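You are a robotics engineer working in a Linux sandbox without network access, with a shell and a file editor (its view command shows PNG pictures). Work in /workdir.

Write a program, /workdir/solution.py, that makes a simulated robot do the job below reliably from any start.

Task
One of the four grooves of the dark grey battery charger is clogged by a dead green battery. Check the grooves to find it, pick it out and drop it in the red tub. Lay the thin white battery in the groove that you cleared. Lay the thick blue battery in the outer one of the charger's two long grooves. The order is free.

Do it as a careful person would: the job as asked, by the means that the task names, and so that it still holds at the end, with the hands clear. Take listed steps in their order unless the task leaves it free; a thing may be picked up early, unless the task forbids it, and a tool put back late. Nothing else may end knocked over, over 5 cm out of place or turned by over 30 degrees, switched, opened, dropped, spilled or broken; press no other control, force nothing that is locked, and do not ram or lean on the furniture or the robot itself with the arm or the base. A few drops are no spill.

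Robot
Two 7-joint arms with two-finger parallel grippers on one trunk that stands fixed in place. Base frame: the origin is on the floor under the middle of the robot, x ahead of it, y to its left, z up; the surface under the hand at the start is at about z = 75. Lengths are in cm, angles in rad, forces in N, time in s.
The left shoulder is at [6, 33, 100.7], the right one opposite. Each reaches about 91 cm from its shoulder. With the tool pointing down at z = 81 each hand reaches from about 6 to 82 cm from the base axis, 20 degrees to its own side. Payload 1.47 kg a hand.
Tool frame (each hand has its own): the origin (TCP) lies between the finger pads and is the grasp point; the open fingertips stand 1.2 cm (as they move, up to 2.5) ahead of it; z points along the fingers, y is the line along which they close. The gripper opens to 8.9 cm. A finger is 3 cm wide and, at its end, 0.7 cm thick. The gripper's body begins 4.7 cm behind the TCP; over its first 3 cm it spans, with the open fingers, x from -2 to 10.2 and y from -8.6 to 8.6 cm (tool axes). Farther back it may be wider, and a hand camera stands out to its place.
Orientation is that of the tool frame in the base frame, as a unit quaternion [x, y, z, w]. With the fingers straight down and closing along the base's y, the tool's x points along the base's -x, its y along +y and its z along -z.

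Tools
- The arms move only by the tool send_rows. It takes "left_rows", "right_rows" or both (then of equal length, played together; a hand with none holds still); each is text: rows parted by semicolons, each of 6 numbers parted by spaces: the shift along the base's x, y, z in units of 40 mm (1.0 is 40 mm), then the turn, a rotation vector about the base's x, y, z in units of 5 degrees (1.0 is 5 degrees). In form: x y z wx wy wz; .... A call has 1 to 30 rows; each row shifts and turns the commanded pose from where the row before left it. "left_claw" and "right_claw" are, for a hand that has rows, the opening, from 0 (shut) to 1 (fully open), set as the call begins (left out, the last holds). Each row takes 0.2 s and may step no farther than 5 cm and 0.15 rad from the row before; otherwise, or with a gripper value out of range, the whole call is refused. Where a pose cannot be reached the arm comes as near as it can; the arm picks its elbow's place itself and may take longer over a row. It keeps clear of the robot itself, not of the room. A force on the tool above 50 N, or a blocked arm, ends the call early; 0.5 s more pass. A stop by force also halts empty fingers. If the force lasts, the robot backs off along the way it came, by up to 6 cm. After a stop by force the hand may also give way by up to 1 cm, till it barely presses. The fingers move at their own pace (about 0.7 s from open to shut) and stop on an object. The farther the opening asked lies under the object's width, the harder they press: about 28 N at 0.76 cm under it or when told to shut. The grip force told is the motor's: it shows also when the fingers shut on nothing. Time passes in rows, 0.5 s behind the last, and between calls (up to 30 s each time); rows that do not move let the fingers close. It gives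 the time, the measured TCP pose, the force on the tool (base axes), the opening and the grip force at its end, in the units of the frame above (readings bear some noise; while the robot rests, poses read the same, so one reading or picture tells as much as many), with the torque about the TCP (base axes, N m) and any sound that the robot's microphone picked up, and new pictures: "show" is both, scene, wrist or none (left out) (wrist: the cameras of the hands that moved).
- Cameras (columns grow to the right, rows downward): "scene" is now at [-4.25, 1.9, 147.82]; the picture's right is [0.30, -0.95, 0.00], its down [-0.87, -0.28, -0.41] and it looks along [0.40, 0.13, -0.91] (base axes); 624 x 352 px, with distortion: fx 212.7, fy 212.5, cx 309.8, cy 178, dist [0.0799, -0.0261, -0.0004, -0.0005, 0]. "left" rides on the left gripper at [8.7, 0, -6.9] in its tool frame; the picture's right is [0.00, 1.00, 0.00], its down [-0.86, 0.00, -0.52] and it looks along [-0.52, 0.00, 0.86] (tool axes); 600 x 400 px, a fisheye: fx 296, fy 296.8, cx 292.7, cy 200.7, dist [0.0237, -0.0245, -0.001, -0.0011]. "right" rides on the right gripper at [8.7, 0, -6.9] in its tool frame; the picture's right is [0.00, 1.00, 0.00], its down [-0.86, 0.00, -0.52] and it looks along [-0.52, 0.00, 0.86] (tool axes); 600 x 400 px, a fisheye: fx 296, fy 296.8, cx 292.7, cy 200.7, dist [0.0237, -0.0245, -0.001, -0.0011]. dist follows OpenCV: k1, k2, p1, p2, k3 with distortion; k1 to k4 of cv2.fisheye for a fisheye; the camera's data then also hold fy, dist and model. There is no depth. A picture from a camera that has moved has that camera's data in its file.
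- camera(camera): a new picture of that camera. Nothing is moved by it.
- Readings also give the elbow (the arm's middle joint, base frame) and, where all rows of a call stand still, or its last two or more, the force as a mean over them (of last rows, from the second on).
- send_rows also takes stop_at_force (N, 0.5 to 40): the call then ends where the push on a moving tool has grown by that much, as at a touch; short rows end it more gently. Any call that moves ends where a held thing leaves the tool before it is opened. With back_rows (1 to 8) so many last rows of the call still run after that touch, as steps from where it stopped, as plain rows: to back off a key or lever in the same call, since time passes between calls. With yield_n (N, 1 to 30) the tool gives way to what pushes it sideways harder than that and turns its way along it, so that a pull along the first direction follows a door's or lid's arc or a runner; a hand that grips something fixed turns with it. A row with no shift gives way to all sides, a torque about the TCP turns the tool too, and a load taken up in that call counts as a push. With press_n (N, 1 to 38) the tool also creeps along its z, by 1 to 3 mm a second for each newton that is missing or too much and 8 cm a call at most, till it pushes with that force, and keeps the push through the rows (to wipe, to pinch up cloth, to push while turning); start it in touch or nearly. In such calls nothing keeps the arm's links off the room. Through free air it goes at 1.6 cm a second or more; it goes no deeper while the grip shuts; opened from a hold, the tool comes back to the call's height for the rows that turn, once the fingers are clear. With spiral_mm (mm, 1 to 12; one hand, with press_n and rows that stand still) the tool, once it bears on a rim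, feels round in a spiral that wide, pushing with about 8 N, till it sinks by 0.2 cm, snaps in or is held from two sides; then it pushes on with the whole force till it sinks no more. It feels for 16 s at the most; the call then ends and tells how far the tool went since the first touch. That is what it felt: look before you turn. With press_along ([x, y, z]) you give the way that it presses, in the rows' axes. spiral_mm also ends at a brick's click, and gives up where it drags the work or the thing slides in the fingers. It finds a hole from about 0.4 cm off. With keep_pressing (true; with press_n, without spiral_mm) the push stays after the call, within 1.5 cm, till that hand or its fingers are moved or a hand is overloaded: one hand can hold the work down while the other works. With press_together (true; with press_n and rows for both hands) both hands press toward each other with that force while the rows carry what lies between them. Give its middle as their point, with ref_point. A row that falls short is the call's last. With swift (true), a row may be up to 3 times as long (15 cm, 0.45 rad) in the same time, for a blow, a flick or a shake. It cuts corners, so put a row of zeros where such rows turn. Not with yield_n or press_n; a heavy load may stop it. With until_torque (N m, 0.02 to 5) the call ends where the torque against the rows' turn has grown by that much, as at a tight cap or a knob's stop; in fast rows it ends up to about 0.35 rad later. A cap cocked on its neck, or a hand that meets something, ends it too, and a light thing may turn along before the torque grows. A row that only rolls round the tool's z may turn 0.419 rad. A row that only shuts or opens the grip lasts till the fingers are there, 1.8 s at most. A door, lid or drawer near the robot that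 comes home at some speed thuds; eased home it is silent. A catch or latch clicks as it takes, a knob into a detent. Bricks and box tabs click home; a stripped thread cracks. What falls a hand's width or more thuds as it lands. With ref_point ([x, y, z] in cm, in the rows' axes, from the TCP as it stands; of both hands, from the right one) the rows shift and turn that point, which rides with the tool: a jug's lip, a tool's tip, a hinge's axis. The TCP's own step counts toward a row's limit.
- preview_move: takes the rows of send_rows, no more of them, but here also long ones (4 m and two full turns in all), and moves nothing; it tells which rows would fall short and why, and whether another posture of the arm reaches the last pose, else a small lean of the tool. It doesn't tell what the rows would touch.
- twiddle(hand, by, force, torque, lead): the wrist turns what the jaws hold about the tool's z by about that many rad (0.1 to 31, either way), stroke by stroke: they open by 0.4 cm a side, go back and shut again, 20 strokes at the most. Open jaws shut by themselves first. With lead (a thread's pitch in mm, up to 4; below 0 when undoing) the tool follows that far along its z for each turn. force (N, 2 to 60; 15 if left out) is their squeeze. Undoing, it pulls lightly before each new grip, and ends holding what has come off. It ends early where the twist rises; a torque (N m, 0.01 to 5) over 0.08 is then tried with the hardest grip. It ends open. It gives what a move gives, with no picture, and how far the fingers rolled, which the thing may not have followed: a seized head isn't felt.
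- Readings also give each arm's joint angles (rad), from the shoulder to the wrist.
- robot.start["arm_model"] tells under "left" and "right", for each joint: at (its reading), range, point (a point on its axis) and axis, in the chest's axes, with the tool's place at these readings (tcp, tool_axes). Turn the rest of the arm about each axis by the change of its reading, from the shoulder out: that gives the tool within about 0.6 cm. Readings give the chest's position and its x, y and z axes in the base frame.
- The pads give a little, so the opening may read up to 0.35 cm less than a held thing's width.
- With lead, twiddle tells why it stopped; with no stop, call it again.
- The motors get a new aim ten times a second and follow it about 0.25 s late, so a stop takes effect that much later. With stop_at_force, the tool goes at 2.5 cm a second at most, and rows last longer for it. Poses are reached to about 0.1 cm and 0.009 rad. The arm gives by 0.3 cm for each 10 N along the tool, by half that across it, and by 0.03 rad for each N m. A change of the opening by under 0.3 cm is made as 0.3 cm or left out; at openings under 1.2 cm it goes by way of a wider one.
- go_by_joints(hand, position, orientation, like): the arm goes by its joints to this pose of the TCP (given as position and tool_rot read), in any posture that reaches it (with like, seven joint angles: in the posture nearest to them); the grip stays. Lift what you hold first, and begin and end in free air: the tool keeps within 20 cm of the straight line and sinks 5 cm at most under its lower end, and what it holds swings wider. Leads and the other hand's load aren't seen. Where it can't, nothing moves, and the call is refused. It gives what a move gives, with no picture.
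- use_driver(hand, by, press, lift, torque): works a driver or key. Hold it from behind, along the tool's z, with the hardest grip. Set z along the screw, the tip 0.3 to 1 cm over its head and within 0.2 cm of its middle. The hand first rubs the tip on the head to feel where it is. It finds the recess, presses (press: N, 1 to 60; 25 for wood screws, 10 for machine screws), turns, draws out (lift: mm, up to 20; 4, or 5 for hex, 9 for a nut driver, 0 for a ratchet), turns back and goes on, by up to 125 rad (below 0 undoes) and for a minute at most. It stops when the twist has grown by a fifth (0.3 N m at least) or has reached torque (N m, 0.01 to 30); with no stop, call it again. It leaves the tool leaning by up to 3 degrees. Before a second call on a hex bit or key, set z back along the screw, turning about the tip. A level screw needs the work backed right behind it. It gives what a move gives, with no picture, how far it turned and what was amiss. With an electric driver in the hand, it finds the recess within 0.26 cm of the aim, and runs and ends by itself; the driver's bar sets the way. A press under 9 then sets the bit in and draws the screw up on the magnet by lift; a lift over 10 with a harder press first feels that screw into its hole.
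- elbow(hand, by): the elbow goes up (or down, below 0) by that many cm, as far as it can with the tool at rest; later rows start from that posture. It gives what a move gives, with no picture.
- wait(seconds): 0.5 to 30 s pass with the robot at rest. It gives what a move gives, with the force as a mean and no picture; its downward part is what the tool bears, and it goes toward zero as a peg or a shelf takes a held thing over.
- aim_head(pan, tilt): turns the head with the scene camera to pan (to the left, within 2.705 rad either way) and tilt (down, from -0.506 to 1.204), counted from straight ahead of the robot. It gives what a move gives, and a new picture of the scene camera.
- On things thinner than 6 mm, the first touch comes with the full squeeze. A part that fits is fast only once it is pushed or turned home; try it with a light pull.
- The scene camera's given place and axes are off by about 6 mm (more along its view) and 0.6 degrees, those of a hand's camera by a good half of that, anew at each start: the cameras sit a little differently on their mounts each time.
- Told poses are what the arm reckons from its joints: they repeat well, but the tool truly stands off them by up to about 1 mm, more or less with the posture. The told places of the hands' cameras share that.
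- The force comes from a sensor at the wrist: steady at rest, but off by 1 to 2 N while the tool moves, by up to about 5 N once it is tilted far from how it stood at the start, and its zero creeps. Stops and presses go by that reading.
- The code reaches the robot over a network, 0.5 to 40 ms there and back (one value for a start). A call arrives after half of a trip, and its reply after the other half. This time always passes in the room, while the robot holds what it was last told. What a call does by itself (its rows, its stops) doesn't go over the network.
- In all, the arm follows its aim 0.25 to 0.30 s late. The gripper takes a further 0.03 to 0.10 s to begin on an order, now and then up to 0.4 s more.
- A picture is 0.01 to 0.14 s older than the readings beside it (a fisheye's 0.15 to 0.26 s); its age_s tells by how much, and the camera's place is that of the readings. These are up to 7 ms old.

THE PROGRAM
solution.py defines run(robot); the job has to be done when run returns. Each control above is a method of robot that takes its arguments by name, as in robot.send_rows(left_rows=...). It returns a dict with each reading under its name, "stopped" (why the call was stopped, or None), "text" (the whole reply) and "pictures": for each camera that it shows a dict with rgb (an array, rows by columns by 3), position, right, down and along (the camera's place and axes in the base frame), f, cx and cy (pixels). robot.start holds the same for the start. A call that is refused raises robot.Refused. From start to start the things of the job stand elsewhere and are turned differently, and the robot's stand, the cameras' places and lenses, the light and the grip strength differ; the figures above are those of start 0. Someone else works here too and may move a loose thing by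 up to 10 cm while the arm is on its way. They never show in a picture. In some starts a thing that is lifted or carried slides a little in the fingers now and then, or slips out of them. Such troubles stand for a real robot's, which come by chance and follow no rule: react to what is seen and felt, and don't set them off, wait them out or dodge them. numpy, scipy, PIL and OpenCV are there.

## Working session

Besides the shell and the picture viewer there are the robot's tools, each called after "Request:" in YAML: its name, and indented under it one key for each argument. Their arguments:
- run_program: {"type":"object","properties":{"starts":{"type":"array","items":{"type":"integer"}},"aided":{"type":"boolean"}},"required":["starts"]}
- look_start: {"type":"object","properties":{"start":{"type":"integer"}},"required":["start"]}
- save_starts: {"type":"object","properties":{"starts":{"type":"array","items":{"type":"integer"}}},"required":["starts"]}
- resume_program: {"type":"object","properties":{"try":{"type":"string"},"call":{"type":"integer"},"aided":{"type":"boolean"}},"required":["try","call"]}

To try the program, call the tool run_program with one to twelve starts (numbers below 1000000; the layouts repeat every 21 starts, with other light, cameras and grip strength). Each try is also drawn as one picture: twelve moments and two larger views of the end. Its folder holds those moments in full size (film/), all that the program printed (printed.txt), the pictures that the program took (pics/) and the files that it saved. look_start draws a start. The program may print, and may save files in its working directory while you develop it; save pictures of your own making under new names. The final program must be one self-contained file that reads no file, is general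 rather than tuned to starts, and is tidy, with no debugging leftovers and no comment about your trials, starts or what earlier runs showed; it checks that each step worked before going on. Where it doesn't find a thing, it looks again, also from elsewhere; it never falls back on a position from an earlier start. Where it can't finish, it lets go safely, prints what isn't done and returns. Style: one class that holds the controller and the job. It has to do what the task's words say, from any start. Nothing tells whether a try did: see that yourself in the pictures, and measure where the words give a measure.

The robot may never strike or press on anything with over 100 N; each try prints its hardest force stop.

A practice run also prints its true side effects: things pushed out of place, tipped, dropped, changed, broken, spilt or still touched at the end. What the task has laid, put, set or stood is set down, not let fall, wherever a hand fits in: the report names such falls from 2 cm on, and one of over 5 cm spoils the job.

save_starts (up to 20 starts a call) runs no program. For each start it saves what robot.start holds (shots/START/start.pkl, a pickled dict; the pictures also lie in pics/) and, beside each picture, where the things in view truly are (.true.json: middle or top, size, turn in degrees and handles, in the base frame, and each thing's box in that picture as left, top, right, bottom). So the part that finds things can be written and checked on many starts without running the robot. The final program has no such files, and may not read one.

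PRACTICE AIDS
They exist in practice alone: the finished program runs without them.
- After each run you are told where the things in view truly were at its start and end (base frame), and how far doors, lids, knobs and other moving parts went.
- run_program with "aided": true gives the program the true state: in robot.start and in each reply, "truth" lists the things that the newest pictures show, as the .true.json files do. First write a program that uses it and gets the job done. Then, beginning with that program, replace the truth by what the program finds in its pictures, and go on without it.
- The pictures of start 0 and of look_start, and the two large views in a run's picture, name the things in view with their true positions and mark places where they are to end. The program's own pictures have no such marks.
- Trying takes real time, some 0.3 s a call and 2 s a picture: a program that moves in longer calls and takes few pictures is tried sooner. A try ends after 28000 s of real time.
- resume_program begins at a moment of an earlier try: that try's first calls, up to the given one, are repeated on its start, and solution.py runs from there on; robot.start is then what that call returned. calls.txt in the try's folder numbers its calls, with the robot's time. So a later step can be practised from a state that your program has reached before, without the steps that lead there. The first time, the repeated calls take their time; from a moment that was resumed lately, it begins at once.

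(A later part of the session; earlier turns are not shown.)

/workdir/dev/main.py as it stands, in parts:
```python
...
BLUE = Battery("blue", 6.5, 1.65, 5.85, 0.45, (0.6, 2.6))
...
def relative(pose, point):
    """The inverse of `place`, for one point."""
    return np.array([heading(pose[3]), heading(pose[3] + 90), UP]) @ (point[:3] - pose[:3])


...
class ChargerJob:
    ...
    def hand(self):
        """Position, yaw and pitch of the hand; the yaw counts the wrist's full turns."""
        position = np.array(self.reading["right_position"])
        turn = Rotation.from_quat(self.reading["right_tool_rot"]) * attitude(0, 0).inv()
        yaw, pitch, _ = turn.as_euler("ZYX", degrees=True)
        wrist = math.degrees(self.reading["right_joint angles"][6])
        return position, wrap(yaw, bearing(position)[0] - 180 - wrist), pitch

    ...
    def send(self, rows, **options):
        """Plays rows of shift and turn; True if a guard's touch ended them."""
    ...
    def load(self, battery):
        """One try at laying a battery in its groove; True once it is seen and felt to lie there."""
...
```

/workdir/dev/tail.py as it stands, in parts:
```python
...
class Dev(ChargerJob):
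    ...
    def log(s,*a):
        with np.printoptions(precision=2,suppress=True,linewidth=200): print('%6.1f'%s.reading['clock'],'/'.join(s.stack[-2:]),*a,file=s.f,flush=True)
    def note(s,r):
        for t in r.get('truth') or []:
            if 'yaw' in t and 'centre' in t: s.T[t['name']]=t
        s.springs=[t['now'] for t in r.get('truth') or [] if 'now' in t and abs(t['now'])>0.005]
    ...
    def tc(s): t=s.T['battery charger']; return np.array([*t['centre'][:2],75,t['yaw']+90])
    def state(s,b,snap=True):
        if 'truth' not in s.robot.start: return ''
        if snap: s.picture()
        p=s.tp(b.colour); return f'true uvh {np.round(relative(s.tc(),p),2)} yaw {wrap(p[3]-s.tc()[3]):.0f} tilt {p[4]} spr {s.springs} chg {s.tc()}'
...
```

Request:
resume_program:
  try: "037_start3010"
  call: 199
  aided: true

```text
start 3010: the program ran to its end; ended at 409 s after 1 calls; force stops 0; side effects: none; picture: runs/041_start3010/film.png
truly, at the start (base frame, cm): alkaline AAA battery middle [60.0, -12.0, 78.1], turned 2.0 degrees; tub for used batteries top [33.2, 26.1, 75.2], turned 159.0 degrees; rechargeable AAA battery middle [28.3, -11.5, 75.5], turned -43.0 degrees; charger's right small bay top [59.9, -11.7, 76.8], turned -93.0 degrees; lithium battery middle [35.9, 11.2, 75.8], turned -142.0 degrees; charger's left big bay top [59.5, -0.2, 76.8], turned -93.0 degrees; tub for used batteries middle [33.2, 26.1, 78.5], turned 159.0 degrees; battery tester middle [56.0, 8.8, 76.7], turned -86.0 degrees; battery charger middle [57.0, -5.8, 76.7], turned -93.0 degrees; tray for rechargeables middle [60.0, -25.0, 75.7], turned -94.0 degrees; eraser middle [71.0, 9.5, 75.6], turned -65.0 degrees
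truly, at the end (base frame, cm): alkaline AAA battery middle [33.2, 26.2, 75.7], turned -115.0 degrees; tub for used batteries top [33.2, 26.1, 75.2], turned 159.0 degrees; rechargeable AAA battery middle [57.8, -13.1, 77.3], turned -2.0 degrees; charger's right small bay top [57.8, -13.2, 76.8], turned -92.0 degrees; lithium battery middle [57.2, -1.6, 78.3], turned -2.0 degrees; charger's left big bay top [57.1, -1.8, 76.8], turned -92.0 degrees; battery spring middle [53.7, -1.7, 77.7], slid to 0.18 (shut 0.0, open 0.3); battery spring middle [53.8, -5.7, 77.7], slid to -0.0 (shut 0.0, open 0.3); battery charger middle [54.7, -7.4, 76.7], turned -92.0 degrees; battery spring middle [55.7, -9.7, 77.4], slid to -0.0 (shut 0.0, open 0.3); battery spring middle [57.2, 6.8, 77.4], slid to -0.0 (shut 0.0, open 0.3); battery tester middle [56.0, 8.8, 76.7], turned -86.0 degrees; battery spring middle [55.4, -13.2, 77.4], slid to 0.18 (shut 0.0, open 0.3); battery spring middle [54.9, 10.6, 77.7], slid to -0.0 (shut 0.0, open 0.3); eraser middle [71.0, 9.5, 75.6], turned -65.0 degrees; battery charger cord middle [75.1, -5.4, 75.8]
truly, parts that move: battery spring slides from 0 (shut) to 3 (open) mm: 1.8 at the start, -0 to 1.8 on the way, -0 at the end
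[57.32 -1.62 81.65 -1.83 -0.23] 0.0 [-2.5, -3.4, 10.0] [-0.063, 0.782, 0.791, 1.611, -0.635, 1.023, -2.182]
true uvh [2.3  5.88 3.3 ] yaw 0 tilt 1.0 spr [0.18, 0.18] chg [54.7 -7.4 75.  -2. ]
true uvh [ 3.3  -5.59  2.3 ] yaw 0 tilt 0.0 spr [0.18, 0.18] chg [54.7 -7.4 75.  -2. ]
{'name': 'lithium battery', 'centre': [57.2, -1.6, 78.3], 'size': [6.5, 1.6, 1.6], 'yaw': -2.0, 'tilt': 1, 'foot_top_z': [77.4, 79.1]}
```

```bash
cd /workdir && grep -E "insert/|hover_over_groove/sight|grip_anew/" runs/036_start2037/log.txt runs/036_start47/log.txt | cut -d: -f2- | cut -c1-130; awk '{printf "%s %s %s|", $1,$2,($4=="send_rows"?"":$4)}' runs/037_start3008/calls.txt | cut -c700-1500
```

```text
 131.8 hover_over_groove/sight_charger True [56.94 -5.67 75.03 -2.91] 
 137.3 grip_anew/touch_down True h 5.01 [0.4, 0.1, 0.1]
 149.7 insert/touch_down True h 5.55 [-0.3, 0.0, -0.2]
 151.2 insert/slide 0.07 4 0.51 [-1.9, -0.8, 5.0] Ty 0.08 [ 2.94 -5.66  5.54]
 152.7 insert/slide 0.07 4 0.52 [-1.1, 0.4, 3.0] Ty 0.04 [ 2.97 -5.66  5.55]
 154.2 insert/slide 0.07 4 0.50 [-1.3, 0.2, 4.3] Ty 0.12 [ 3.08 -5.62  5.53]
 155.8 insert/slide 0.07 4 0.50 [-1.4, 0.2, 4.3] Ty 0.11 [ 3.11 -5.63  5.53]
 157.3 insert/slide 0.07 4 0.48 [-1.7, 0.2, 4.4] Ty 0.13 [ 3.2  -5.63  5.51]
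 158.8 insert/slide 0.07 4 0.48 [-1.8, -0.8, 4.6] Ty 0.13 [ 3.24 -5.62  5.51]
 160.3 insert/slide 0.07 4 0.49 [-1.4, 0.3, 4.2] Ty 0.13 [ 3.27 -5.63  5.52]
 161.9 insert/slide 0.07 4 0.50 [-1.5, 0.3, 4.1] Ty 0.12 [ 3.37 -5.61  5.53]
 163.4 insert/slide 0.07 4 0.24 [0.2, -0.4, 0.3] Ty 0.0 [ 3.45 -5.67  5.27]
 164.9 insert/slide 0 9 0.01 [-5.1, -2.9, 9.2] Ty -0.08 [ 3.45 -5.65  5.04]
 166.5 insert/slide -0.05 9 -0.04 [0.6, -0.2, 6.5] Ty 0.07 [ 3.35 -5.63  4.99]
 166.5 insert/release before release [0.6, -0.2, 6.5] 
 236.8 hover_over_groove/sight_charger True [56.97 -5.66 75.03 -2.75] 
 242.7 insert/touch_down True h 6.17 [0.2, 0.0, 0.5]
 244.2 insert/slide 0.07 4 0.71 [-0.6, -0.8, 3.3] Ty 0.1 [1.95 5.72 6.16]
 245.8 insert/slide 0.07 4 0.71 [-0.4, 0.2, 3.4] Ty 0.08 [1.96 5.72 6.16]
 247.3 insert/slide 0.07 4 0.68 [-0.5, -0.1, 3.3] Ty 0.11 [2.09 5.76 6.13]
 248.8 insert/slide 0.07 4 0.68 [-0.9, -0.2, 4.7] Ty 0.14 [2.1  5.76 6.13]
 250.4 insert/slide 0.07 4 0.68 [-0.7, -0.2, 4.6] Ty 0.18 [2.17 5.75 6.13]
 251.9 insert/slide 0.07 4 0.68 [-0.4, -0.3, 4.7] Ty 0.21 [2.21 5.72 6.13]
 253.4 insert/slide 0.07 4 0.68 [-1.1, -0.1, 3.7] Ty 0.13 [2.26 5.71 6.13]
 254.9 insert/slide 0.07 4 0.67 [-0.9, -0.2, 3.5] Ty 0.11 [2.27 5.72 6.12]
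 256.5 insert/slide 0.07 4 0.45 [-1.6, -1.4, 3.5] Ty -0.01 [2.33 5.71 5.9 ]
 258.0 insert/slide 0 9 0.05 [-3.2, -1.5, 7.2] Ty -0.03 [2.34 5.82 5.5 ]
 259.5 insert/slide -0.05 9 -0.03 [-3.5, -1.8, 9.1] Ty 0.18 [2.24 5.79 5.42]
 259.5 insert/release before release [-3.5, -1.8, 9.1] 
 139.8 hover_over_groove/sight_charger True [ 61.86 -15.69  75.09  -3.09] 
 145.4 grip_anew/touch_down True h 4.84 [0.0, -0.2, 0.4]
 157.9 insert/touch_down True h 5.54 [-0.1, -0.1, 0.3]
 159.4 insert/slide 0.07 4 0.50 [-1.1, -0.6, 3.7] Ty 0.09 [ 3.08 -5.68  5.53]
 161.0 insert/slide 0.07 4 0.50 [-1.4, -0.6, 3.8] Ty 0.05 [ 3.17 -5.67  5.53]
 162.6 insert/slide 0.07 4 0.50 [-1.1, -0.6, 3.6] Ty 0.05 [ 3.19 -5.66  5.53]
 164.2 insert/slide 0.07 4 0.49 [-1.4, -0.7, 3.9] Ty 0.11 [ 3.27 -5.63  5.52]
 165.7 insert/slide 0.07 4 0.49 [-1.1, 0.5, 3.6] Ty 0.08 [ 3.3  -5.64  5.52]
 167.3 insert/slide 0.07 4 0.47 [-1.4, -0.2, 3.9] Ty 0.12 [ 3.4  -5.63  5.5 ]
 168.8 insert/slide 0.07 4 0.48 [-1.1, -0.1, 3.7] Ty 0.07 [ 3.42 -5.64  5.51]
 170.4 insert/slide 0.07 4 0.50 [-1.6, -0.9, 4.0] Ty 0.11 [ 3.52 -5.61  5.53]
 172.0 insert/slide 0.07 4 0.50 [-1.1, 0.0, 3.8] Ty 0.09 [ 3.55 -5.61  5.53]
 173.6 insert/slide 0.07 4 0.29 [-0.5, -0.2, 2.2] Ty 0.02 [ 3.63 -5.67  5.32]
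 175.1 insert/slide 0 9 -0.18 [-4.8, -2.0, 10.1] Ty -0.05 [ 3.61 -5.68  4.85]
 176.7 insert/slide -0.05 9 -0.18 [-1.5, -2.3, 9.6] Ty 0.19 [ 3.5  -5.68  4.85]
 176.7 insert/release before release [-1.5, -2.3, 9.6] 
 251.7 hover_over_groove/sight_charger True [ 62.04 -15.69  75.09  -2.71] 
 257.6 insert/touch_down True h 6.19 [0.0, -0.3, 0.6]
 259.2 insert/slide 0.07 4 0.73 [-0.7, -0.6, 3.3] Ty 0.09 [1.93 5.74 6.18]
 260.8 insert/slide 0.07 4 0.73 [-0.9, -0.6, 3.5] Ty 0.12 [2.01 5.78 6.18]
 262.4 insert/slide 0.07 4 0.73 [-0.7, 0.3, 3.4] Ty 0.11 [2.04 5.77 6.18]
 263.9 insert/slide 0.07 4 0.71 [-0.6, -0.6, 3.4] Ty 0.16 [2.17 5.79 6.16]
 265.5 insert/slide 0.07 4 0.71 [-0.5, 0.4, 3.3] Ty 0.14 [2.18 5.79 6.16]
 267.1 insert/slide 0.07 4 0.40 [-0.3, -0.8, 0.3] Ty 0.03 [2.29 5.69 5.85]
 268.6 insert/slide 0 9 0.09 [-4.1, -1.9, 8.7] Ty -0.03 [2.25 5.82 5.54]
 270.2 insert/slide -0.05 9 -0.03 [-2.9, -2.7, 8.6] Ty 0.18 [2.15 5.81 5.42]
 270.2 insert/release before release [-2.9, -2.7, 8.6] 
134.1 |65 136.5 |66 136.5 camera|67 138.0 |68 138.1 camera|69 141.3 |70 144.1 |71 145.9 |72 147.0 |73 149.0 |74 150.6 |75 152.3 |76 153.5 |77 156.7 |78 158.3 |79 159.8 |80 161.4 |81 162.9 |82 164.5 |83 166.0 |84 167.6 |85 169.2 |86 170.7 |87 172.2 |88 173.8 |89 175.4 |90 176.9 |91 178.5 |92 180.0 |93 181.6 |94 183.1 |95 184.7 |96 186.2 |97 187.8 |98 189.3 |99 190.9 |100 192.4 |101 194.0 |102 195.6 |103 197.1 |104 198.7 |105 199.8 |106 202.6 |107 205.1 |108 209.8 |109 211.6 |110 216.9 |111 219.4 go_by_joints|112 223.0 |113 223.0 camera|114 226.2 |115 226.2 camera|116 230.9 |117 233.7 |118 233.7 camera|119 236.0 |120 240.1 |121 242.1 |122 244.0 |123 245.6 |124 247.9 |125 248.0 camera|126 250.2 |127 253.8 |128 255.5 |129 256.7 |130 258.4 |131 260.0 |132 261.7 |133 262.9 |134 266.6 |135 268.1 |
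```

```bash
cd /workdir && cat dev/main.py dev/tail.py > solution.py
```

```text
(no output)
```

Request:
run_program:
  starts: [3008,3010]
  aided: true

```text
start 3008: the program ran to its end; ended at 410 s after 211 calls; force stops 0; side effects: none; picture: runs/042_start3008/film.png
truly, at the start (base frame, cm): alkaline AAA battery middle [65.0, -22.0, 78.1], turned 2.0 degrees; tub for used batteries top [30.6, 2.7, 75.2], turned -133.0 degrees; rechargeable AAA battery middle [43.1, -24.8, 75.5], turned 25.0 degrees; charger's right small bay top [64.9, -21.7, 76.8], turned -93.0 degrees; lithium battery middle [41.5, -14.1, 75.8], turned -165.0 degrees; charger's left big bay top [64.5, -10.2, 76.8], turned -93.0 degrees; tub for used batteries middle [30.6, 2.7, 78.5], turned -133.0 degrees; battery tester middle [61.0, -1.2, 76.7], turned -86.0 degrees; battery charger middle [62.0, -15.8, 76.7], turned -93.0 degrees; tray for rechargeables middle [65.0, -35.0, 75.7], turned -94.0 degrees
truly, at the end (base frame, cm): alkaline AAA battery middle [30.5, 2.5, 75.7], turned -124.0 degrees; tub for used batteries top [30.6, 2.7, 75.2], turned -133.0 degrees; rechargeable AAA battery middle [65.5, -21.7, 77.3], turned -1.0 degrees; charger's right small bay top [65.5, -21.7, 76.8], turned -91.0 degrees; lithium battery middle [64.7, -10.2, 77.6], turned -1.0 degrees; charger's left big bay top [64.6, -10.3, 76.8], turned -91.0 degrees; battery spring middle [61.3, -14.2, 77.7], slid to -0.0 (shut 0.0, open 0.3); battery spring middle [61.2, -10.2, 77.7], slid to 0.19 (shut 0.0, open 0.3); battery charger middle [62.3, -16.0, 76.7], turned -91.0 degrees; battery spring middle [62.2, -3.2, 77.4], slid to -0.0 (shut 0.0, open 0.3);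 battery spring middle [59.9, 0.6, 77.7], slid to -0.0 (shut 0.0, open 0.3); battery tester middle [61.0, -1.2, 76.7], turned -86.0 degrees; tub for used batteries middle [30.6, 2.7, 78.5], turned -133.0 degrees; tray for rechargeables middle [65.0, -35.0, 75.7], turned -94.0 degrees; minus key middle [36.1, 75.8, 76.9], slid to -0.0 (shut 0.0, open 0.1); plus key middle [37.7, 74.9, 76.9], slid to -0.0 (shut 0.0, open 0.1)
truly, parts that move: minus key slides from 0 (shut) to 1 (open) mm: -0 at the start, -0 to -0 on the way, -0 at the end; plus key slides from 0 (shut) to 1 (open) mm: -0 at the start, -0 to -0 on the way, -0 at the end; mode key slides from 0 (shut) to 1 (open) mm: -0 at the start, -0 to -0 on the way, -0 at the end; fan key slides from 0 (shut) to 1 (open) mm: -0 at the start, -0 to -0 on the way, -0 at the end; power key slides from 0 (shut) to 1 (open) mm: -0 at the start, -0 to -0 on the way, -0 at the end; battery spring slides from 0 (shut) to 3 (open) mm: -0 at the start, -0 to 1.9 on the way, -0 at the end; timer key slides from 0 (shut) to 1 (open) mm: -0 at the start, -0 to -0 on the way, -0 at the end; clean key slides from 0 (shut) to 1 (open) mm: -0 at the start, -0 to -0 on the way, -0 at the end
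White battery: it did not sink into the groove.
t 410.4 pics 40

start 3010: the program ran to its end; ended at 289 s after 148 calls; force stops 0; side effects: none; picture: runs/042_start3010/film.png
truly, at the start (base frame, cm): alkaline AAA battery middle [60.0, -12.0, 78.1], turned 2.0 degrees; tub for used batteries top [33.2, 26.1, 75.2], turned 159.0 degrees; rechargeable AAA battery middle [28.3, -11.5, 75.5], turned -43.0 degrees; charger's right small bay top [59.9, -11.7, 76.8], turned -93.0 degrees; lithium battery middle [35.9, 11.2, 75.8], turned -142.0 degrees; charger's left big bay top [59.5, -0.2, 76.8], turned -93.0 degrees; tub for used batteries middle [33.2, 26.1, 78.5], turned 159.0 degrees; battery tester middle [56.0, 8.8, 76.7], turned -86.0 degrees; battery charger middle [57.0, -5.8, 76.7], turned -93.0 degrees; tray for rechargeables middle [60.0, -25.0, 75.7], turned -94.0 degrees; eraser middle [71.0, 9.5, 75.6], turned -65.0 degrees
truly, at the end (base frame, cm): alkaline AAA battery middle [33.2, 26.2, 75.7], turned -112.0 degrees; tub for used batteries top [33.2, 26.1, 75.2], turned 159.0 degrees; rechargeable AAA battery middle [60.1, -11.5, 77.3], turned -3.0 degrees; charger's right small bay top [60.0, -11.6, 76.8], turned -93.0 degrees; lithium battery middle [59.6, -0.1, 77.6], turned -3.0 degrees; charger's left big bay top [59.5, -0.2, 76.8], turned -93.0 degrees; battery spring middle [58.0, -8.0, 77.4], slid to -0.0 (shut 0.0, open 0.3); tray for rechargeables middle [60.0, -25.0, 75.7], turned -94.0 degrees; battery spring middle [56.1, -4.0, 77.7], slid to -0.0 (shut 0.0, open 0.3); battery charger middle [57.0, -5.8, 76.7], turned -93.0 degrees; battery spring middle [56.2, 0.0, 77.7], slid to 0.19 (shut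 0.0, open 0.3); tray for lithium batteries middle [70.5, -24.0, 75.9], turned -87.0 degrees; battery spring middle [57.2, 6.8, 77.4], slid to -0.0 (shut 0.0, open 0.3); battery spring middle [54.9, 10.6, 77.7], slid to -0.0 (shut 0.0, open 0.3); battery tester middle [56.0, 8.8, 76.7], turned -86.0 degrees; battery cover middle [31.8, 85.0, 75.1], slid to 0.0 (shut 0.0, open 5.4)
truly, parts that move: battery cover slides from 0 (shut) to 54 (open) mm: 0 at the start, 0 to 0 on the way, 0 at the end; battery spring slides from 0 (shut) to 3 (open) mm: -0 at the start, -0 to 2.1 on the way, -0 at the end
t 288.6 pics 34
```

```bash
cd /workdir && for s in 3008 3010; do echo == $s; grep -E "calibrate|insert/|sight_charger|grip_anew|hover_over_groove|/pick|press_home|load/insert|EXC" runs/042_start$s/log.txt | cut -c1-190; done
```

```text
== 3008
  37.4 calibrate/touch_down True h 4.74 [0.4, -0.2, -0.2]
  40.2 calibrate table 74.83999999999999 mount [ 0.09 -0.1   0.27 -0.09 -0.34  0.07] charger [ 61.85 -15.86  74.84  -2.98] [-0.15 -0.06 -0.16  0.02]
  66.9 discard/pick False [ 64.82 -22.09  77.94   0.73  -5.46] hold [-0.03  0.    2.07] 1.01 [-0.18 -0.09 -0.16 -1.27 -7.46]
  98.3 load/sight_charger True [ 61.86 -15.85  74.84  -3.02] [-0.14 -0.05 -0.16 -0.02]
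 131.5 load/pick True [ 42.97 -24.9   75.36  25.04   0.  ] hold [ 0.05 -0.    2.19] 1.01 [-0.13 -0.1  -0.14  0.04  0.  ]
 135.8 hover_over_groove/sight_charger False [ 61.86 -15.85  74.84  -3.02] [-0.14 -0.05 -0.16 -0.02]
 137.4 hover_over_groove/sight_charger True [ 62.12 -15.85  74.84  -2.98] [ 0.12 -0.05 -0.16  0.02]
 137.4 insert/hover_over_groove hold err [-0.16  0.04 -0.03] yaw -0.021317324865123055 tilt 0.0 [ 2.58 -0.74 -2.17  1.68 -0.68  1.1  -2.47]
 143.7 grip_anew/touch_down True h 5.35 [0.5, 0.4, -0.3]
 149.9 insert/grip_anew REGRIP hold [0.02 0.   2.31] true [-0.17  0.02  2.19] 1.05
 156.5 insert/touch_down True h 5.60 [0.3, -0.1, 0.1]
 158.1 insert/slide 0.07 4 0.57 [-0.7, -0.6, 3.4] Ty 0.15 [ 2.97 -5.7   5.6 ]
 159.6 insert/slide 0.07 4 0.56 [-0.7, -0.6, 3.6] Ty 0.16 [ 3.03 -5.68  5.59]
 161.2 insert/slide 0.07 4 0.56 [-0.8, -0.6, 3.4] Ty 0.12 [ 3.05 -5.67  5.59]
 162.7 insert/slide 0.07 4 0.37 [-1.7, -0.7, 3.9] Ty 0.04 [ 3.13 -5.7   5.4 ]
 164.3 insert/slide 0 9 0.36 [-4.4, -1.9, 9.1] Ty 0.05 [ 3.13 -5.7   5.39]
 165.8 insert/slide 0.07 4 0.37 [-1.6, -1.1, 4.3] Ty 0.04 [ 3.13 -5.7   5.4 ]
 167.4 insert/slide 0 9 0.36 [-4.5, -2.2, 9.1] Ty 0.04 [ 3.14 -5.7   5.39]
 168.9 insert/slide 0.07 4 0.36 [-3.5, -1.2, 3.9] Ty 0.12 [ 3.21 -5.7   5.39]
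 170.5 insert/slide 0 9 0.34 [-5.2, -1.2, 9.2] Ty 0.08 [ 3.23 -5.7   5.37]
 172.0 insert/slide 0.07 4 0.36 [-3.4, -1.2, 3.9] Ty 0.11 [ 3.25 -5.69  5.39]
 173.6 insert/slide 0 9 0.35 [-4.9, -1.2, 8.3] Ty 0.12 [ 3.25 -5.69  5.38]
 175.1 insert/slide 0.07 4 0.36 [-3.3, -1.1, 3.9] Ty 0.13 [ 3.25 -5.69  5.39]
 176.7 insert/slide 0 9 0.35 [-6.2, -2.2, 8.8] Ty 0.12 [ 3.26 -5.69  5.38]
 178.2 insert/slide 0.07 4 0.36 [-3.2, -1.0, 4.0] Ty 0.13 [ 3.27 -5.68  5.39]
 179.8 insert/slide 0 9 0.35 [-6.1, -2.1, 9.5] Ty 0.13 [ 3.28 -5.68  5.38]
 181.4 insert/slide 0.07 4 0.36 [-3.8, -0.2, 3.9] Ty 0.06 [ 3.39 -5.68  5.39]
 182.9 insert/slide 0 9 0.34 [-6.4, -1.8, 9.1] Ty 0.07 [ 3.4  -5.67  5.37]
 184.5 insert/slide 0.07 4 0.38 [-3.3, 0.1, 3.5] Ty 0.12 [ 3.47 -5.67  5.41]
 186.0 insert/slide 0 9 0.36 [-6.2, -1.2, 10.9] Ty 0.11 [ 3.49 -5.67  5.39]
 187.6 insert/slide 0.07 4 0.37 [-3.6, -0.1, 4.9] Ty 0.1 [ 3.52 -5.66  5.4 ]
 189.1 insert/slide 0 9 0.35 [-7.1, -1.4, 13.8] Ty 0.1 [ 3.54 -5.67  5.38]
 190.7 insert/slide 0.07 4 0.37 [-3.4, -0.7, 3.9] Ty 0.11 [ 3.58 -5.65  5.4 ]
 192.2 insert/slide 0 9 0.35 [-6.8, -1.5, 11.6] Ty 0.14 [ 3.59 -5.65  5.38]
 193.8 insert/slide 0.07 4 0.37 [-3.4, 0.1, 4.9] Ty 0.08 [ 3.65 -5.65  5.4 ]
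 195.3 insert/slide 0 9 0.36 [-5.3, -0.6, 8.3] Ty 0.07 [ 3.66 -5.65  5.39]
 196.9 insert/slide 0.07 4 0.38 [-3.6, -0.8, 4.1] Ty 0.08 [ 3.7  -5.64  5.41]
 198.5 insert/slide 0 9 0.34 [-5.0, -0.8, 8.9] Ty 0.06 [ 3.69 -5.62  5.37]
 198.5 load/insert EXC RuntimeError('it did not sink into the groove') [ 65.52 -21.65  80.21  -2.86   1.6 ] [ 2.66 -0.92 -2.22  1.54 -0.78  1.12 -2.47]
 224.0 load/sight_charger True [ 62.18 -16.    74.84  -0.85] [-0.22 -0.1  -0.16  0.15]
 245.0 load/pick True [ 47.82 -21.07  75.36  -2.85   0.  ] hold [-0.02 -0.    2.04] 1.05 [-0.18  0.03 -0.14  0.15 -8.  ]
 248.9 hover_over_groove/sight_charger True [ 62.23 -15.95  74.84  -0.9 ] [-0.17 -0.05 -0.16  0.1 ]
 248.9 insert/hover_over_groove hold err [-0.14 -0.05 -0.25] yaw -0.08328616738307915 tilt 14.0 [ 0.07  0.59  0.15  1.62 -0.1   0.93 -2.87]
 254.7 grip_anew/touch_down True h 4.96 [0.7, 0.2, 0.2]
 260.9 insert/grip_anew REGRIP hold [-0.07  0.    2.28] true [-0.29 -0.04  2.1 ] 1.05
 267.1 insert/touch_down True h 5.59 [0.4, 0.1, 0.3]
 268.7 insert/slide 0.07 4 0.55 [-1.1, -0.1, 3.6] Ty 0.09 [ 2.96 -5.68  5.58]
 270.2 insert/slide 0.07 4 0.58 [-0.8, -0.2, 3.6] Ty 0.13 [ 2.98 -5.68  5.61]
 271.8 insert/slide 0.07 4 0.55 [-1.3, -0.1, 4.1] Ty 0.1 [ 3.04 -5.67  5.58]
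 273.4 insert/slide 0.07 4 0.57 [-0.8, -0.1, 4.1] Ty 0.16 [ 3.11 -5.65  5.6 ]
 274.9 insert/slide 0.07 4 0.56 [-0.8, -0.3, 4.2] Ty 0.15 [ 3.19 -5.65  5.59]
 276.4 insert/slide 0.07 4 0.35 [1.4, 0.2, 0.1] Ty 0.0 [ 3.29 -5.7   5.38]
 278.0 insert/slide 0 9 -0.04 [-3.4, -0.9, 8.4] Ty 0.02 [ 3.25 -5.67  4.99]
 279.6 insert/slide -0.05 9 -0.05 [-1.4, -0.8, 9.3] Ty 0.21 [ 3.13 -5.67  4.98]
 279.6 insert/release before release [-1.4, -0.8, 9.3] true uvh [ 3.4  -5.74  2.7 ] yaw 0 tilt 16.0 spr [0.18] chg [ 62.3 -15.9  75.   -1. ]
 285.1 load/insert None true uvh [ 3.4  -5.74  2.7 ] yaw 0 tilt 16.0 spr [0.18] chg [ 62.3 -15.9  75.   -1. ]
 295.6 load/sight_charger True [ 62.18 -16.02  74.84  -1.02] [-0.12 -0.12 -0.16 -0.02]
 310.7 press_home/touch_down True h 5.25 [0.3, -0.4, 0.7]
 312.3 press_home/slide 0 10 2.69 [-3.5, -0.7, 10.3] Ty 0.18 [ 3.39 -5.59  5.19]
 315.0 load/press_home True true uvh [ 3.4  -5.64  2.3 ] yaw 0 tilt 14.0 spr [0.19] chg [ 62.3 -16.   75.   -1. ]
 322.6 load/sight_charger True [ 62.21 -15.98  74.84  -0.98] [-0.09  0.02 -0.16  0.02]
 344.8 load/pick True [ 41.39 -14.16  75.66 195.19   0.  ] hold [-0.01 -0.    1.99] 1.61 [ -0.11  -0.06  -0.14 360.19   0.  ]
 352.6 hover_over_groove/sight_charger True [ 62.24 -15.9   74.84  -0.94] [-0.06  0.1  -0.16  0.06]
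 352.6 insert/hover_over_groove hold err [-0.1  -0.06 -0.18] yaw -0.4265886476224523 tilt 1.0 [-0.05  0.76  0.58  1.47 -0.45  1.04 -2.51]
 358.3 insert/touch_down True h 6.11 [0.6, 0.0, 0.1]
 359.9 insert/slide 0.07 4 0.65 [-0.5, -0.6, 4.6] Ty 0.24 [1.95 5.75 6.1 ]
 361.4 insert/slide 0.07 4 0.64 [0.3, 0.1, 4.1] Ty 0.2 [2.03 5.78 6.09]
 363.0 insert/slide 0.07 4 0.66 [0.5, 0.1, 2.7] Ty 0.14 [2.14 5.77 6.11]
 364.6 insert/slide 0.07 4 0.66 [-0.1, 0.1, 3.9] Ty 0.14 [2.15 5.76 6.11]
 366.1 insert/slide 0.07 4 0.65 [-0.6, -0.8, 4.0] Ty 0.21 [2.19 5.79 6.1 ]
 367.7 insert/slide 0.07 4 0.38 [2.7, 0.4, 1.6] Ty 0.02 [2.3  5.71 5.83]
 369.2 insert/slide 0 9 0.00 [-0.5, -0.4, 7.8] Ty 0.04 [2.27 5.75 5.45]
 370.8 insert/slide -0.05 9 -0.01 [0.0, -1.3, 9.6] Ty 0.2 [2.16 5.78 5.44]
 370.8 insert/release before release [0.0, -1.3, 9.6] true uvh [2.3  5.74 3.5 ] yaw 0 tilt 1.0 spr [0.17, 0.19] chg [ 62.3 -15.9  75.   -1. ]
 376.1 load/insert None true uvh [2.3  5.84 3.5 ] yaw 0 tilt 1.0 spr [0.17, 0.19] chg [ 62.3 -16.   75.   -1. ]
 386.3 load/sight_charger True [ 62.15 -15.99  74.84  -0.74] [-0.15  0.01 -0.16  0.26]
 399.8 press_home/touch_down True h 6.65 [0.4, 0.1, 0.3]
 401.3 press_home/slide 0 10 3.31 [-1.2, -0.8, 7.5] Ty 0.15 [2.37 5.77 5.81]
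 403.8 load/press_home True true uvh [2.3  5.84 2.6 ] yaw 0 tilt 5.0 spr [0.19, 0.19] chg [ 62.3 -16.   75.   -1. ]
== 3010
  36.8 calibrate/touch_down True h 4.97 [-0.3, 0.1, 0.4]
  39.7 calibrate table 75.07 mount [ 0.25  0.18  0.04 -0.24 -0.06  0.38] charger [57.08 -5.58 75.07 -2.96] [0.08 0.22 0.07 0.04]
  69.3 discard/pick False [ 60.06 -11.81  78.22   1.02  -4.33] hold [ 0.01 -0.    2.07] 1.03 [ 0.06  0.19  0.12 -0.98 -6.33]
  96.3 load/sight_charger True [57.08 -5.59 75.07 -2.95] [0.08 0.21 0.07 0.05]
 119.7 load/pick True [ 28.39 -11.34  75.59 317.42   0.  ] hold [-0.   -0.    1.96] 0.99 [  0.09   0.16   0.09 360.42   0.  ]
 125.1 hover_over_groove/sight_charger True [57.02 -5.55 75.07 -2.96] [0.02 0.25 0.07 0.04]
 125.1 insert/hover_over_groove hold err [ 0.01 -0.04  0.13] yaw 0.20761121990560127 tilt 3.0 [ 0.5   0.53 -0.14  1.73  0.09  0.89 -2.76]
 130.6 grip_anew/touch_down True h 4.98 [0.2, 0.5, 0.3]
 137.3 insert/grip_anew REGRIP hold [ 0.01 -0.    2.25] true [-0.04 -0.06  2.32] 1.03
 143.9 insert/touch_down True h 5.56 [-0.4, 0.5, 0.3]
 145.5 insert/slide 0.07 4 0.52 [-1.3, -0.1, 3.5] Ty 0.05 [ 2.96 -5.72  5.55]
 147.1 insert/slide 0.07 4 0.50 [-1.0, 0.0, 3.5] Ty 0.07 [ 2.99 -5.72  5.53]
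 148.6 insert/slide 0.07 4 0.52 [-1.6, 0.0, 3.4] Ty 0.03 [ 3.07 -5.71  5.55]
 150.2 insert/slide 0.07 4 0.51 [-1.8, -0.5, 4.8] Ty 0.11 [ 3.12 -5.7   5.54]
 151.8 insert/slide 0.07 4 0.49 [-1.5, -0.3, 3.6] Ty 0.04 [ 3.18 -5.66  5.52]
 153.4 insert/slide 0.07 4 0.50 [-1.9, 0.2, 3.8] Ty 0.02 [ 3.3  -5.63  5.53]
 154.9 insert/slide 0.07 4 0.50 [-1.1, 1.1, 3.3] Ty 0.04 [ 3.33 -5.64  5.53]
 156.5 insert/slide 0.07 4 0.50 [-1.3, 0.2, 3.7] Ty 0.06 [ 3.35 -5.63  5.53]
 158.1 insert/slide 0.07 4 0.16 [-1.4, 0.5, 2.4] Ty 0.0 [ 3.41 -5.67  5.19]
 159.7 insert/slide 0 9 -0.02 [-6.1, -2.1, 15.2] Ty -0.15 [ 3.45 -5.68  5.01]
 161.3 insert/slide -0.05 9 -0.04 [-0.5, -0.7, 10.9] Ty 0.27 [ 3.33 -5.7   4.99]
 161.3 insert/release before release [-0.5, -0.7, 10.9] true uvh [ 3.29 -5.54  2.7 ] yaw 0 tilt 3.0 spr [0.19] chg [57.1 -5.8 75.  -3. ]
 166.7 load/insert None true uvh [ 3.39 -5.53  2.7 ] yaw 0 tilt 3.0 spr [0.18] chg [57.  -5.8 75.  -3. ]
 177.1 load/sight_charger True [57.1  -5.56 75.07 -2.65] [0.1  0.24 0.07 0.35]
 191.4 press_home/touch_down True h 5.62 [-0.2, 0.8, 0.1]
 193.0 press_home/slide 0 10 2.76 [-2.9, -0.9, 10.4] Ty 0.08 [ 3.34 -5.64  5.26]
 195.7 load/press_home True true uvh [ 3.39 -5.53  2.3 ] yaw 0 tilt 4.0 spr [0.18] chg [57.  -5.8 75.  -3. ]
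 203.3 load/sight_charger True [57.11 -5.58 75.07 -2.65] [0.11 0.22 0.07 0.35]
 226.4 load/pick True [ 36.04  11.41  75.89 218.4    0.  ] hold [-0.    0.    1.99] 1.6 [  0.14   0.21   0.09 360.4    0.  ]
 233.6 hover_over_groove/sight_charger True [57.17 -5.56 75.07 -2.53] [0.17 0.24 0.07 0.47]
 233.6 insert/hover_over_groove hold err [-0.1   0.01  0.2 ] yaw -0.3650954576282004 tilt 0.0 [ 0.08  0.79  0.66  1.45 -0.53  1.08 -2.25]
 239.8 insert/touch_down True h 6.18 [0.2, 0.7, 0.9]
 241.3 insert/slide 0.07 4 0.72 [-0.6, -0.3, 3.8] Ty 0.13 [1.98 5.7  6.17]
 242.9 insert/slide 0.07 4 0.73 [-0.7, 0.1, 3.4] Ty 0.16 [2.08 5.76 6.18]
 244.5 insert/slide 0.07 4 0.73 [-0.6, -0.1, 3.4] Ty 0.13 [2.09 5.76 6.18]
 246.1 insert/slide 0.07 4 0.47 [-1.2, -0.1, 3.7] Ty -0.05 [2.11 5.72 5.92]
 247.8 insert/slide 0 9 0.22 [-2.9, -1.8, 8.3] Ty -0.08 [2.1  5.83 5.67]
 249.3 insert/slide -0.05 9 0.06 [-2.8, -1.5, 8.3] Ty 0.14 [1.99 5.81 5.51]
 249.3 insert/release before release [-2.8, -1.5, 8.3] true uvh [2.29 6.03 3.4 ] yaw 1 tilt 1.0 spr [0.17, 0.18] chg [57.  -5.8 75.  -3. ]
 254.4 load/insert None true uvh [2.29 6.03 3.4 ] yaw 1 tilt 1.0 spr [0.17, 0.18] chg [57.  -5.8 75.  -3. ]
 265.1 load/sight_charger True [57.16 -5.56 75.07 -2.67] [0.16 0.24 0.07 0.33]
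 279.4 press_home/touch_down True h 6.75 [-0.1, 0.5, 0.6]
 281.0 press_home/slide 0 10 3.42 [-0.9, 0.2, 3.0] Ty -0.02 [2.32 5.76 5.92]
 282.3 load/press_home True true uvh [2.3  5.83 2.6 ] yaw 0 tilt 3.0 spr [0.19, 0.18] chg [57.  -5.8 75.  -3. ]
```

```bash
cd /workdir && python3 - <<'EOF'
import glob,pickle
for d in sorted(glob.glob('runs/042*')+glob.glob('runs/036*')+glob.glob('runs/030*')+glob.glob('runs/029*')+glob.glob('runs/028*')+glob.glob('runs/019*')):
    fs=sorted(glob.glob(d+'/*.pkl'))
    if not fs: continue
    out=[]
    for f in fs[6:32]:
        p=pickle.load(open(f,'rb')); q=p['last']['right_joint angles']
        n=f.split('/')[-1][3:-4]
        out.append({'find_tub':'T','inspect':'i','find':'f','pick':'P','sight_charger':'c','insert':'I','press_home':'H'}.get(n,n[:1])+'%.1f'%q[1])
    print(d[5:],' '.join(out))
EOF
cat > dev/exp14.py <<'EOF'

def run(robot):
    d = Dev(robot)
    r = robot.camera(camera='right'); d.note(r); d.reading = dict(robot.start)
    d.charger = d.tc() + [0.16, 0.24, 0.07, 0.3]; d.table = 75.07
    def show(tag):
        d.note(d.reading); print(tag, relative(d.charger, d.hand()[0]).round(2), np.round(d.hand()[1:],1), d.reading['right_ft_force'], d.reading['stopped'], d.state(BLUE, False)[:40])
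    show('start')
    for k in range(3):
        d.send([np.zeros(6)] * 5, press_n=10, yield_n=1); show('yield')
EOF
cat dev/main.py dev/tail.py dev/exp14.py > solution.py
```

```text
019_start42 T-0.4 T0.1 T0.5 i0.1 P0.6 T0.5 i0.6 T0.5 c0.3 f-0.4 i0.2 i0.1 i0.2 f0.0 i0.3 f-0.5 i-0.2 P-0.1 c0.3 i0.0 i0.2 i0.0 f-0.2 i-0.1 P0.2 c1.0
019_start43 T-0.4 T-0.1 i0.1 P0.5 T-0.1 i-0.0 T-0.1 c0.2 f-0.4 i0.3 f0.0 i0.3 f-0.4 i-0.2 P-0.1 c0.6 c0.2 i0.1 c0.2 f-0.4 i-0.1 P0.1 c0.6 c0.2 i0.2
019_start44 T-0.4 T0.1 T0.1 i0.2 P0.5 T0.1 i0.1 T0.1 c0.3 f-0.4 i-0.1 P-0.2 c0.5 c0.3 i0.2 c0.4 f-0.5 i-0.3 P0.3 c0.7 c0.5 i0.4
019_start45 T-0.4 T0.1 T0.4 i0.2 P0.6 T0.4 i0.4 T0.4 c0.3 f-0.4 i-0.2 P-0.4 c0.7 c0.3 i0.2 c0.3 f-0.4 i-0.1 P0.3 c0.7 c0.3 i0.3
019_start46 T-0.4 T-0.2 i0.1 P0.4 T-0.2 i-0.1 T-0.2 c0.1 f-0.4 i-0.2 P0.1 c0.5 c0.1 i0.1 c0.1 f-0.4 i-0.1 P0.2 c0.5 c0.1 i0.1
019_start47 T-0.4 T-0.2 i0.2 P0.6 T-0.2 i-0.1 T-0.2 c0.3 f-0.4 i0.2 f0.0 i0.3 f-0.4 i-0.2 P-0.2 c-0.8 c-0.4 i-0.3 c-0.4 f-0.7 i-0.8 P0.1 c0.7 c0.6 i0.5
019_start48 T-0.4 T0.1 T0.4 i0.1 P0.6 T0.4 i0.5 T0.4 c0.3 f-0.4 i-0.2 P-0.2 c0.5 c0.3 i0.1 c0.3 f-0.4 i-0.1 P0.2 c0.7 c0.4 i0.3
019_start54 T-0.4 T0.1 T0.1 i0.1 P0.4 T0.1 i0.2 T0.1 c0.1 f-0.4 i0.3 f0.0 i-0.0 i0.1 f-0.4 i-0.3 P-0.5 c0.4 c0.1 i0.1 c0.1 f-0.4 i-0.2 P0.1 c0.5 c0.2
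028_start1008 T-0.4 T0.1 T0.5 i0.2 P0.6 T0.5 i0.6 T0.5 c0.3 f-0.4 i-0.2 P-0.1 c0.6 0.6
028_start1014 T-0.4 T0.1 T0.4 i0.1 P0.5 T0.4 i0.5 T0.4 c0.3 f-0.4 i-0.2 P-0.2 c0.5 0.5
028_start1015 T-0.4 T0.0 T0.3 i0.2 P0.6 T0.3 i0.4 T0.3 c0.3 f-0.4 i-0.2 P-0.3 c0.5 0.5
029_start1008 T-0.4 T0.0 T0.5 i0.2 P0.6 T0.5 i0.6 T0.5 c0.3 f-0.4 i0.2 f0.0 i-0.0 i-0.2 P-0.1 c0.6 r0.6 I0.6 c0.3 i0.1 H0.6 i0.1 P0.6 c0.3 i-0.1 P0.1
029_start1014 T-0.4 T0.0 T0.4 i0.1 P0.5 T0.4 i0.5 T0.4 c0.3 f-0.4 i-0.2 P-0.2 c0.5 r0.6 I0.6 c0.3 i0.1 H0.5 c0.3 f-0.4 i-0.1 P0.2 c0.7 r0.7 I0.7 c0.4
029_start1015 T-0.4 T0.0 T0.3 i0.1 P0.6 T0.3 i0.4 T0.3 c0.3 f-0.4 i-0.2 P-0.3 c0.5 r0.6 I0.5 c0.4 i0.2 H0.5 c0.3 f-0.5 i0.0 P0.5 c0.7 r0.7 I0.7 c0.4
029_start53 T-0.4 T-0.2 i0.1 P0.4 T-0.2 i-0.1 T-0.2 c0.1 f-0.4 f0.1 f-0.4 i-0.3 P-0.5 c0.5 r0.5 I0.5 c0.1 i0.1 H0.5 c0.1 f-0.4 i-0.2 P-0.4 c0.6 r0.6 I0.6
030_start10 T-0.4 T-0.1 i0.2 P0.6 T-0.1 i-0.0 T-0.1 c0.4 f-0.4 i-0.1 P0.3 c0.7 r0.7 I0.7 c0.3 i0.2 H0.7
030_start1008 T-0.4 T0.0 T0.5 i0.2 P0.6 T0.5 i0.6 T0.5 c0.3 f-0.4 i-0.2 P-0.1 c0.6 r0.6 I0.6 c0.3 i0.1 H0.6
030_start1014 T-0.4 T0.1 T0.5 i0.1 P0.5 T0.4 i0.5 T0.4 c0.3 f-0.4 i-0.2 P-0.2 c0.5 r0.6 I0.6 c0.3 i0.1 H0.6
030_start1015 T-0.4 T0.0 T0.3 i0.1 P0.6 T0.3 i0.4 T0.3 c0.3 f-0.4 i-0.1 P-0.3 c0.5 r0.6 I0.5 c0.3 i0.2 H0.5
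030_start42 T-0.4 T0.1 T0.5 i0.1 P0.6 T0.5 i0.6 T0.5 c0.3 f-0.4 i-0.2 P-0.1 c0.6 r0.6 I0.6 c0.3 i0.1 H0.6
030_start53 T-0.4 T-0.2 i0.1 P0.4 T-0.2 i-0.1 T-0.2 c0.1 f-0.4 f0.1 i0.3 f-0.4 i-0.3 P-0.6 c0.5 r0.5 I0.5 c0.1 i0.1 H0.5
036_start2034 T-0.4 T0.1 T0.5 i0.1 P0.5 T0.4 i0.5 T0.4 c0.3 f-0.4 i-0.2 P-0.3 c0.5 c0.3 i0.1 c0.3 f-0.4 i-0.1 P0.1 c0.7 c0.3 i0.3
036_start2037 T-0.4 T0.1 T0.5 i0.1 P0.6 T0.5 i0.6 T0.5 c0.3 f-0.4 i-0.2 P-0.1 c0.6 c0.3 i0.2 c0.3 f-0.4 i-0.1 P0.1 c0.7 c0.3 i0.3
036_start2038 T-0.4 T-0.1 i0.1 P0.5 T-0.1 i-0.0 T-0.1 c0.2 f-0.4 i-0.1 P-0.1 c0.9 c0.2 i0.1 c0.2 f-0.4 i-0.1 P0.1 c0.6 c0.2 i0.2
036_start2039 T-0.4 T-0.0 T0.1 i0.1 P0.6 T0.1 i0.2 T0.1 c0.3 f-0.4 i-0.1 P-0.2 c0.5 c0.3 i0.1 c0.3 f-0.4 i-0.1 P0.2 c0.7 c0.3 i0.3
036_start2040 T-0.4 T0.0 T0.4 i0.2 P0.6 T0.4 i0.4 T0.4 c0.3 f-0.4 i-0.1 P-0.4 c0.7 c0.3 i0.2 c0.3 f-0.4 i-0.1 P0.3 c0.7 c0.3 i0.3
036_start47 T-0.4 T-0.2 i0.2 P0.6 T-0.2 i-0.1 T-0.2 c0.3 f-0.4 i0.2 f0.1 f-0.4 i-0.2 P-0.2 c-0.8 c0.3 i0.2 c0.3 f-0.4 i-0.1 P0.0 c0.7 c0.3 i0.3
042_start3008 T-0.4 T-0.2 i0.2 P0.6 T-0.2 i-0.1 T-0.2 c0.3 f-0.4 f0.1 f-0.4 i-0.2 P-0.3 c-0.8 c-0.7 c0.3 i-0.1 P0.1 c0.6 r0.6 I0.6 c0.3 i0.2 H0.7 c0.3 f-0.4
042_start3010 T-0.4 T0.0 T0.3 i0.2 P0.6 T0.3 i0.4 T0.3 c0.3 f-0.4 i-0.2 P-0.3 c0.5 r0.6 I0.5 c0.3 i0.2 H0.6 c0.3 f-0.4 i0.0 P0.4 c0.8 r0.8 I0.8 c0.3
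```

Request:
resume_program:
  try: "037_start3010"
  call: 137
  aided: true

```text
start 3010: the program ran to its end; ended at 282 s after 4 calls; force stops 0; side effects: cell is still touched; picture: runs/043_start3010/film.png
truly, at the start (base frame, cm): alkaline AAA battery middle [60.0, -12.0, 78.1], turned 2.0 degrees; tub for used batteries top [33.2, 26.1, 75.2], turned 159.0 degrees; rechargeable AAA battery middle [28.3, -11.5, 75.5], turned -43.0 degrees; charger's right small bay top [59.9, -11.7, 76.8], turned -93.0 degrees; lithium battery middle [35.9, 11.2, 75.8], turned -142.0 degrees; charger's left big bay top [59.5, -0.2, 76.8], turned -93.0 degrees; tub for used batteries middle [33.2, 26.1, 78.5], turned 159.0 degrees; battery tester middle [56.0, 8.8, 76.7], turned -86.0 degrees; battery charger middle [57.0, -5.8, 76.7], turned -93.0 degrees; tray for rechargeables middle [60.0, -25.0, 75.7], turned -94.0 degrees; eraser middle [71.0, 9.5, 75.6], turned -65.0 degrees
truly, at the end (base frame, cm): alkaline AAA battery middle [33.2, 26.2, 75.7], turned -115.0 degrees; tub for used batteries top [33.2, 26.1, 75.2], turned 159.0 degrees; rechargeable AAA battery middle [60.1, -11.5, 77.3], turned -3.0 degrees; charger's right small bay top [60.0, -11.7, 76.8], turned -93.0 degrees; lithium battery middle [59.6, -0.1, 77.6], turned -3.0 degrees; charger's left big bay top [59.5, -0.2, 76.8], turned -93.0 degrees; battery spring middle [56.2, 0.0, 77.7], slid to 0.19 (shut 0.0, open 0.3); battery spring middle [56.1, -4.1, 77.7], slid to -0.0 (shut 0.0, open 0.3); battery charger middle [57.0, -5.8, 76.7], turned -93.0 degrees; battery spring middle [57.2, 6.8, 77.4], slid to -0.0 (shut 0.0, open 0.3); battery spring middle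 [58.0, -8.1, 77.4], slid to -0.0 (shut 0.0, open 0.3); battery tester middle [56.0, 8.8, 76.7], turned -86.0 degrees; battery spring middle [54.9, 10.6, 77.7], slid to -0.0 (shut 0.0, open 0.3); battery spring middle [57.6, -11.5, 77.4], slid to 0.18 (shut 0.0, open 0.3); eraser middle [71.0, 9.5, 75.6], turned -65.0 degrees; battery charger cord middle [76.4, -3.9, 75.8]
truly, parts that move: battery spring slides from 0 (shut) to 3 (open) mm: 1.7 at the start, -0 to 1.9 on the way, 1.8 at the end
start [2.19 5.7  6.79] [-2.7  0.2] [-0.3, 0.5, 0.5] stopped in row 11 (right hand): the force on the tool changed by as much as was asked; the commanded pose now lies on the row's line, as far along as the tool got true uvh [2.29 6.03 3.5 ] yaw 0 tilt 1.0
yield [2.05 5.52 5.95] [-2.6  0.2] [0.3, 0.4, 0.2] None true uvh [2.3  5.83 2.6 ] yaw 0 tilt 1.0
yield [2.11 5.65 5.89] [-2.8 -0.2] [-0.1, 0.4, 9.0] None true uvh [2.3  5.83 2.6 ] yaw 0 tilt 1.0
yield [2.11 5.65 5.89] [-2.8 -0.2] [0.1, 0.7, 9.0] None true uvh [2.3  5.83 2.6 ] yaw 0 tilt 1.0
```

```bash
cd /workdir && grep -A6 "load/press_home False" runs/0[12]*/log.txt | grep -E "press_home False|load/pick" | cut -c6-175; python3 - <<'EOF'
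import glob,re,numpy as np
t=[]
for f in glob.glob('runs/0[2-4]*/log.txt'):
    for l in open(f):
        m=re.search(r'discard/pick False \[([^\]]+)\]',l)
        if m:
            p=[float(x) for x in m.group(1).split()]
            if p[2]>77.5: t.append(p[4])
print('green tilt',np.round(sorted(t),1))
EOF
```

```text
016_start10/log.txt: 203.9 load/press_home False true uvh [ 3.4  -5.63  2.8 ] yaw -1 tilt 14.0 spr [] chg [ 62.  -10.8  75.   -3. ]
016_start10/log.txt- 228.5 load/pick [ 65.   -16.57  77.81  -4.49 -13.38] hold [-0.03 -0.    2.43] 1.05 [-0.17  0.71  0.57  1.57 -0.44  0.99 -2.53] [ -0.1    0.03   0.01 
025_start0/log.txt: 195.5 load/press_home False true uvh [ 3.39 -5.53  3.  ] yaw 15 tilt 76.0 spr [] chg [57.  -5.8 75.  -3. ]
025_start0/log.txt- 216.3 load/pick False [ 60.07 -11.4   78.03 192.31   1.49] hold [0.03 0.   2.34] 1.04 [ -0.03   0.1    0.03 180.31 -74.51]
025_start3/log.txt: 386.6 load/press_home False true uvh [2.5  5.69 3.4 ] yaw 1 tilt 15.0 spr [0.19] chg [56.7 -5.8 75.  -2. ]
025_start3/log.txt- 410.4 load/pick False [59.37 -0.25 78.39 -0.58 11.13] hold [-0.06  0.    2.23] 1.6 [-0.03 -0.05 -0.01  0.42 -3.87]
025_start6/log.txt: 362.9 load/press_home False true uvh [2.2  5.72 3.4 ] yaw 0 tilt 15.0 spr [0.19] chg [57.  -5.8 75.  -3. ]
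025_start6/log.txt- 387.8 load/pick False [ 59.46  -0.23  78.58  -3.03 -17.49] hold [0.04 0.   2.11] 1.6 [ -0.04  -0.03   0.18  -0.03 -32.49]
029_start1008/log.txt: 218.7 load/press_home False true uvh [ 3.41 -5.83  2.8 ] yaw 3 tilt 27.0 spr [] chg [57.  -5.8 75.  -3. ]
029_start1008/log.txt- 243.2 load/pick INHAND white [ 0.07 -0.06  2.51 -0.   27.  ] 1.04 27.6 tips 4.8
029_start1008/log.txt- 243.2 load/pick False [ 60.19 -11.71  77.7    0.05 -11.85] hold [-0.01 -0.    2.55] 1.04 [  0.09   0.09  -2.1    0.05 -38.85]
green tilt [-9.7 -6.4 -5.5 -5.4 -5.4 -5.2 -5.1 -5.1 -5.1 -5.  -5.  -5.  -4.8 -4.8
 -4.8 -4.7 -4.7 -4.7 -4.6 -4.6 -4.6 -4.5 -4.5 -4.4 -4.3 -4.3 -4.3 -4.1
 -4.1 -4.1 -4.  -4.  -4.  -4.  -4.  -3.9 -3.9 -3.8 -3.5 19. ]
```

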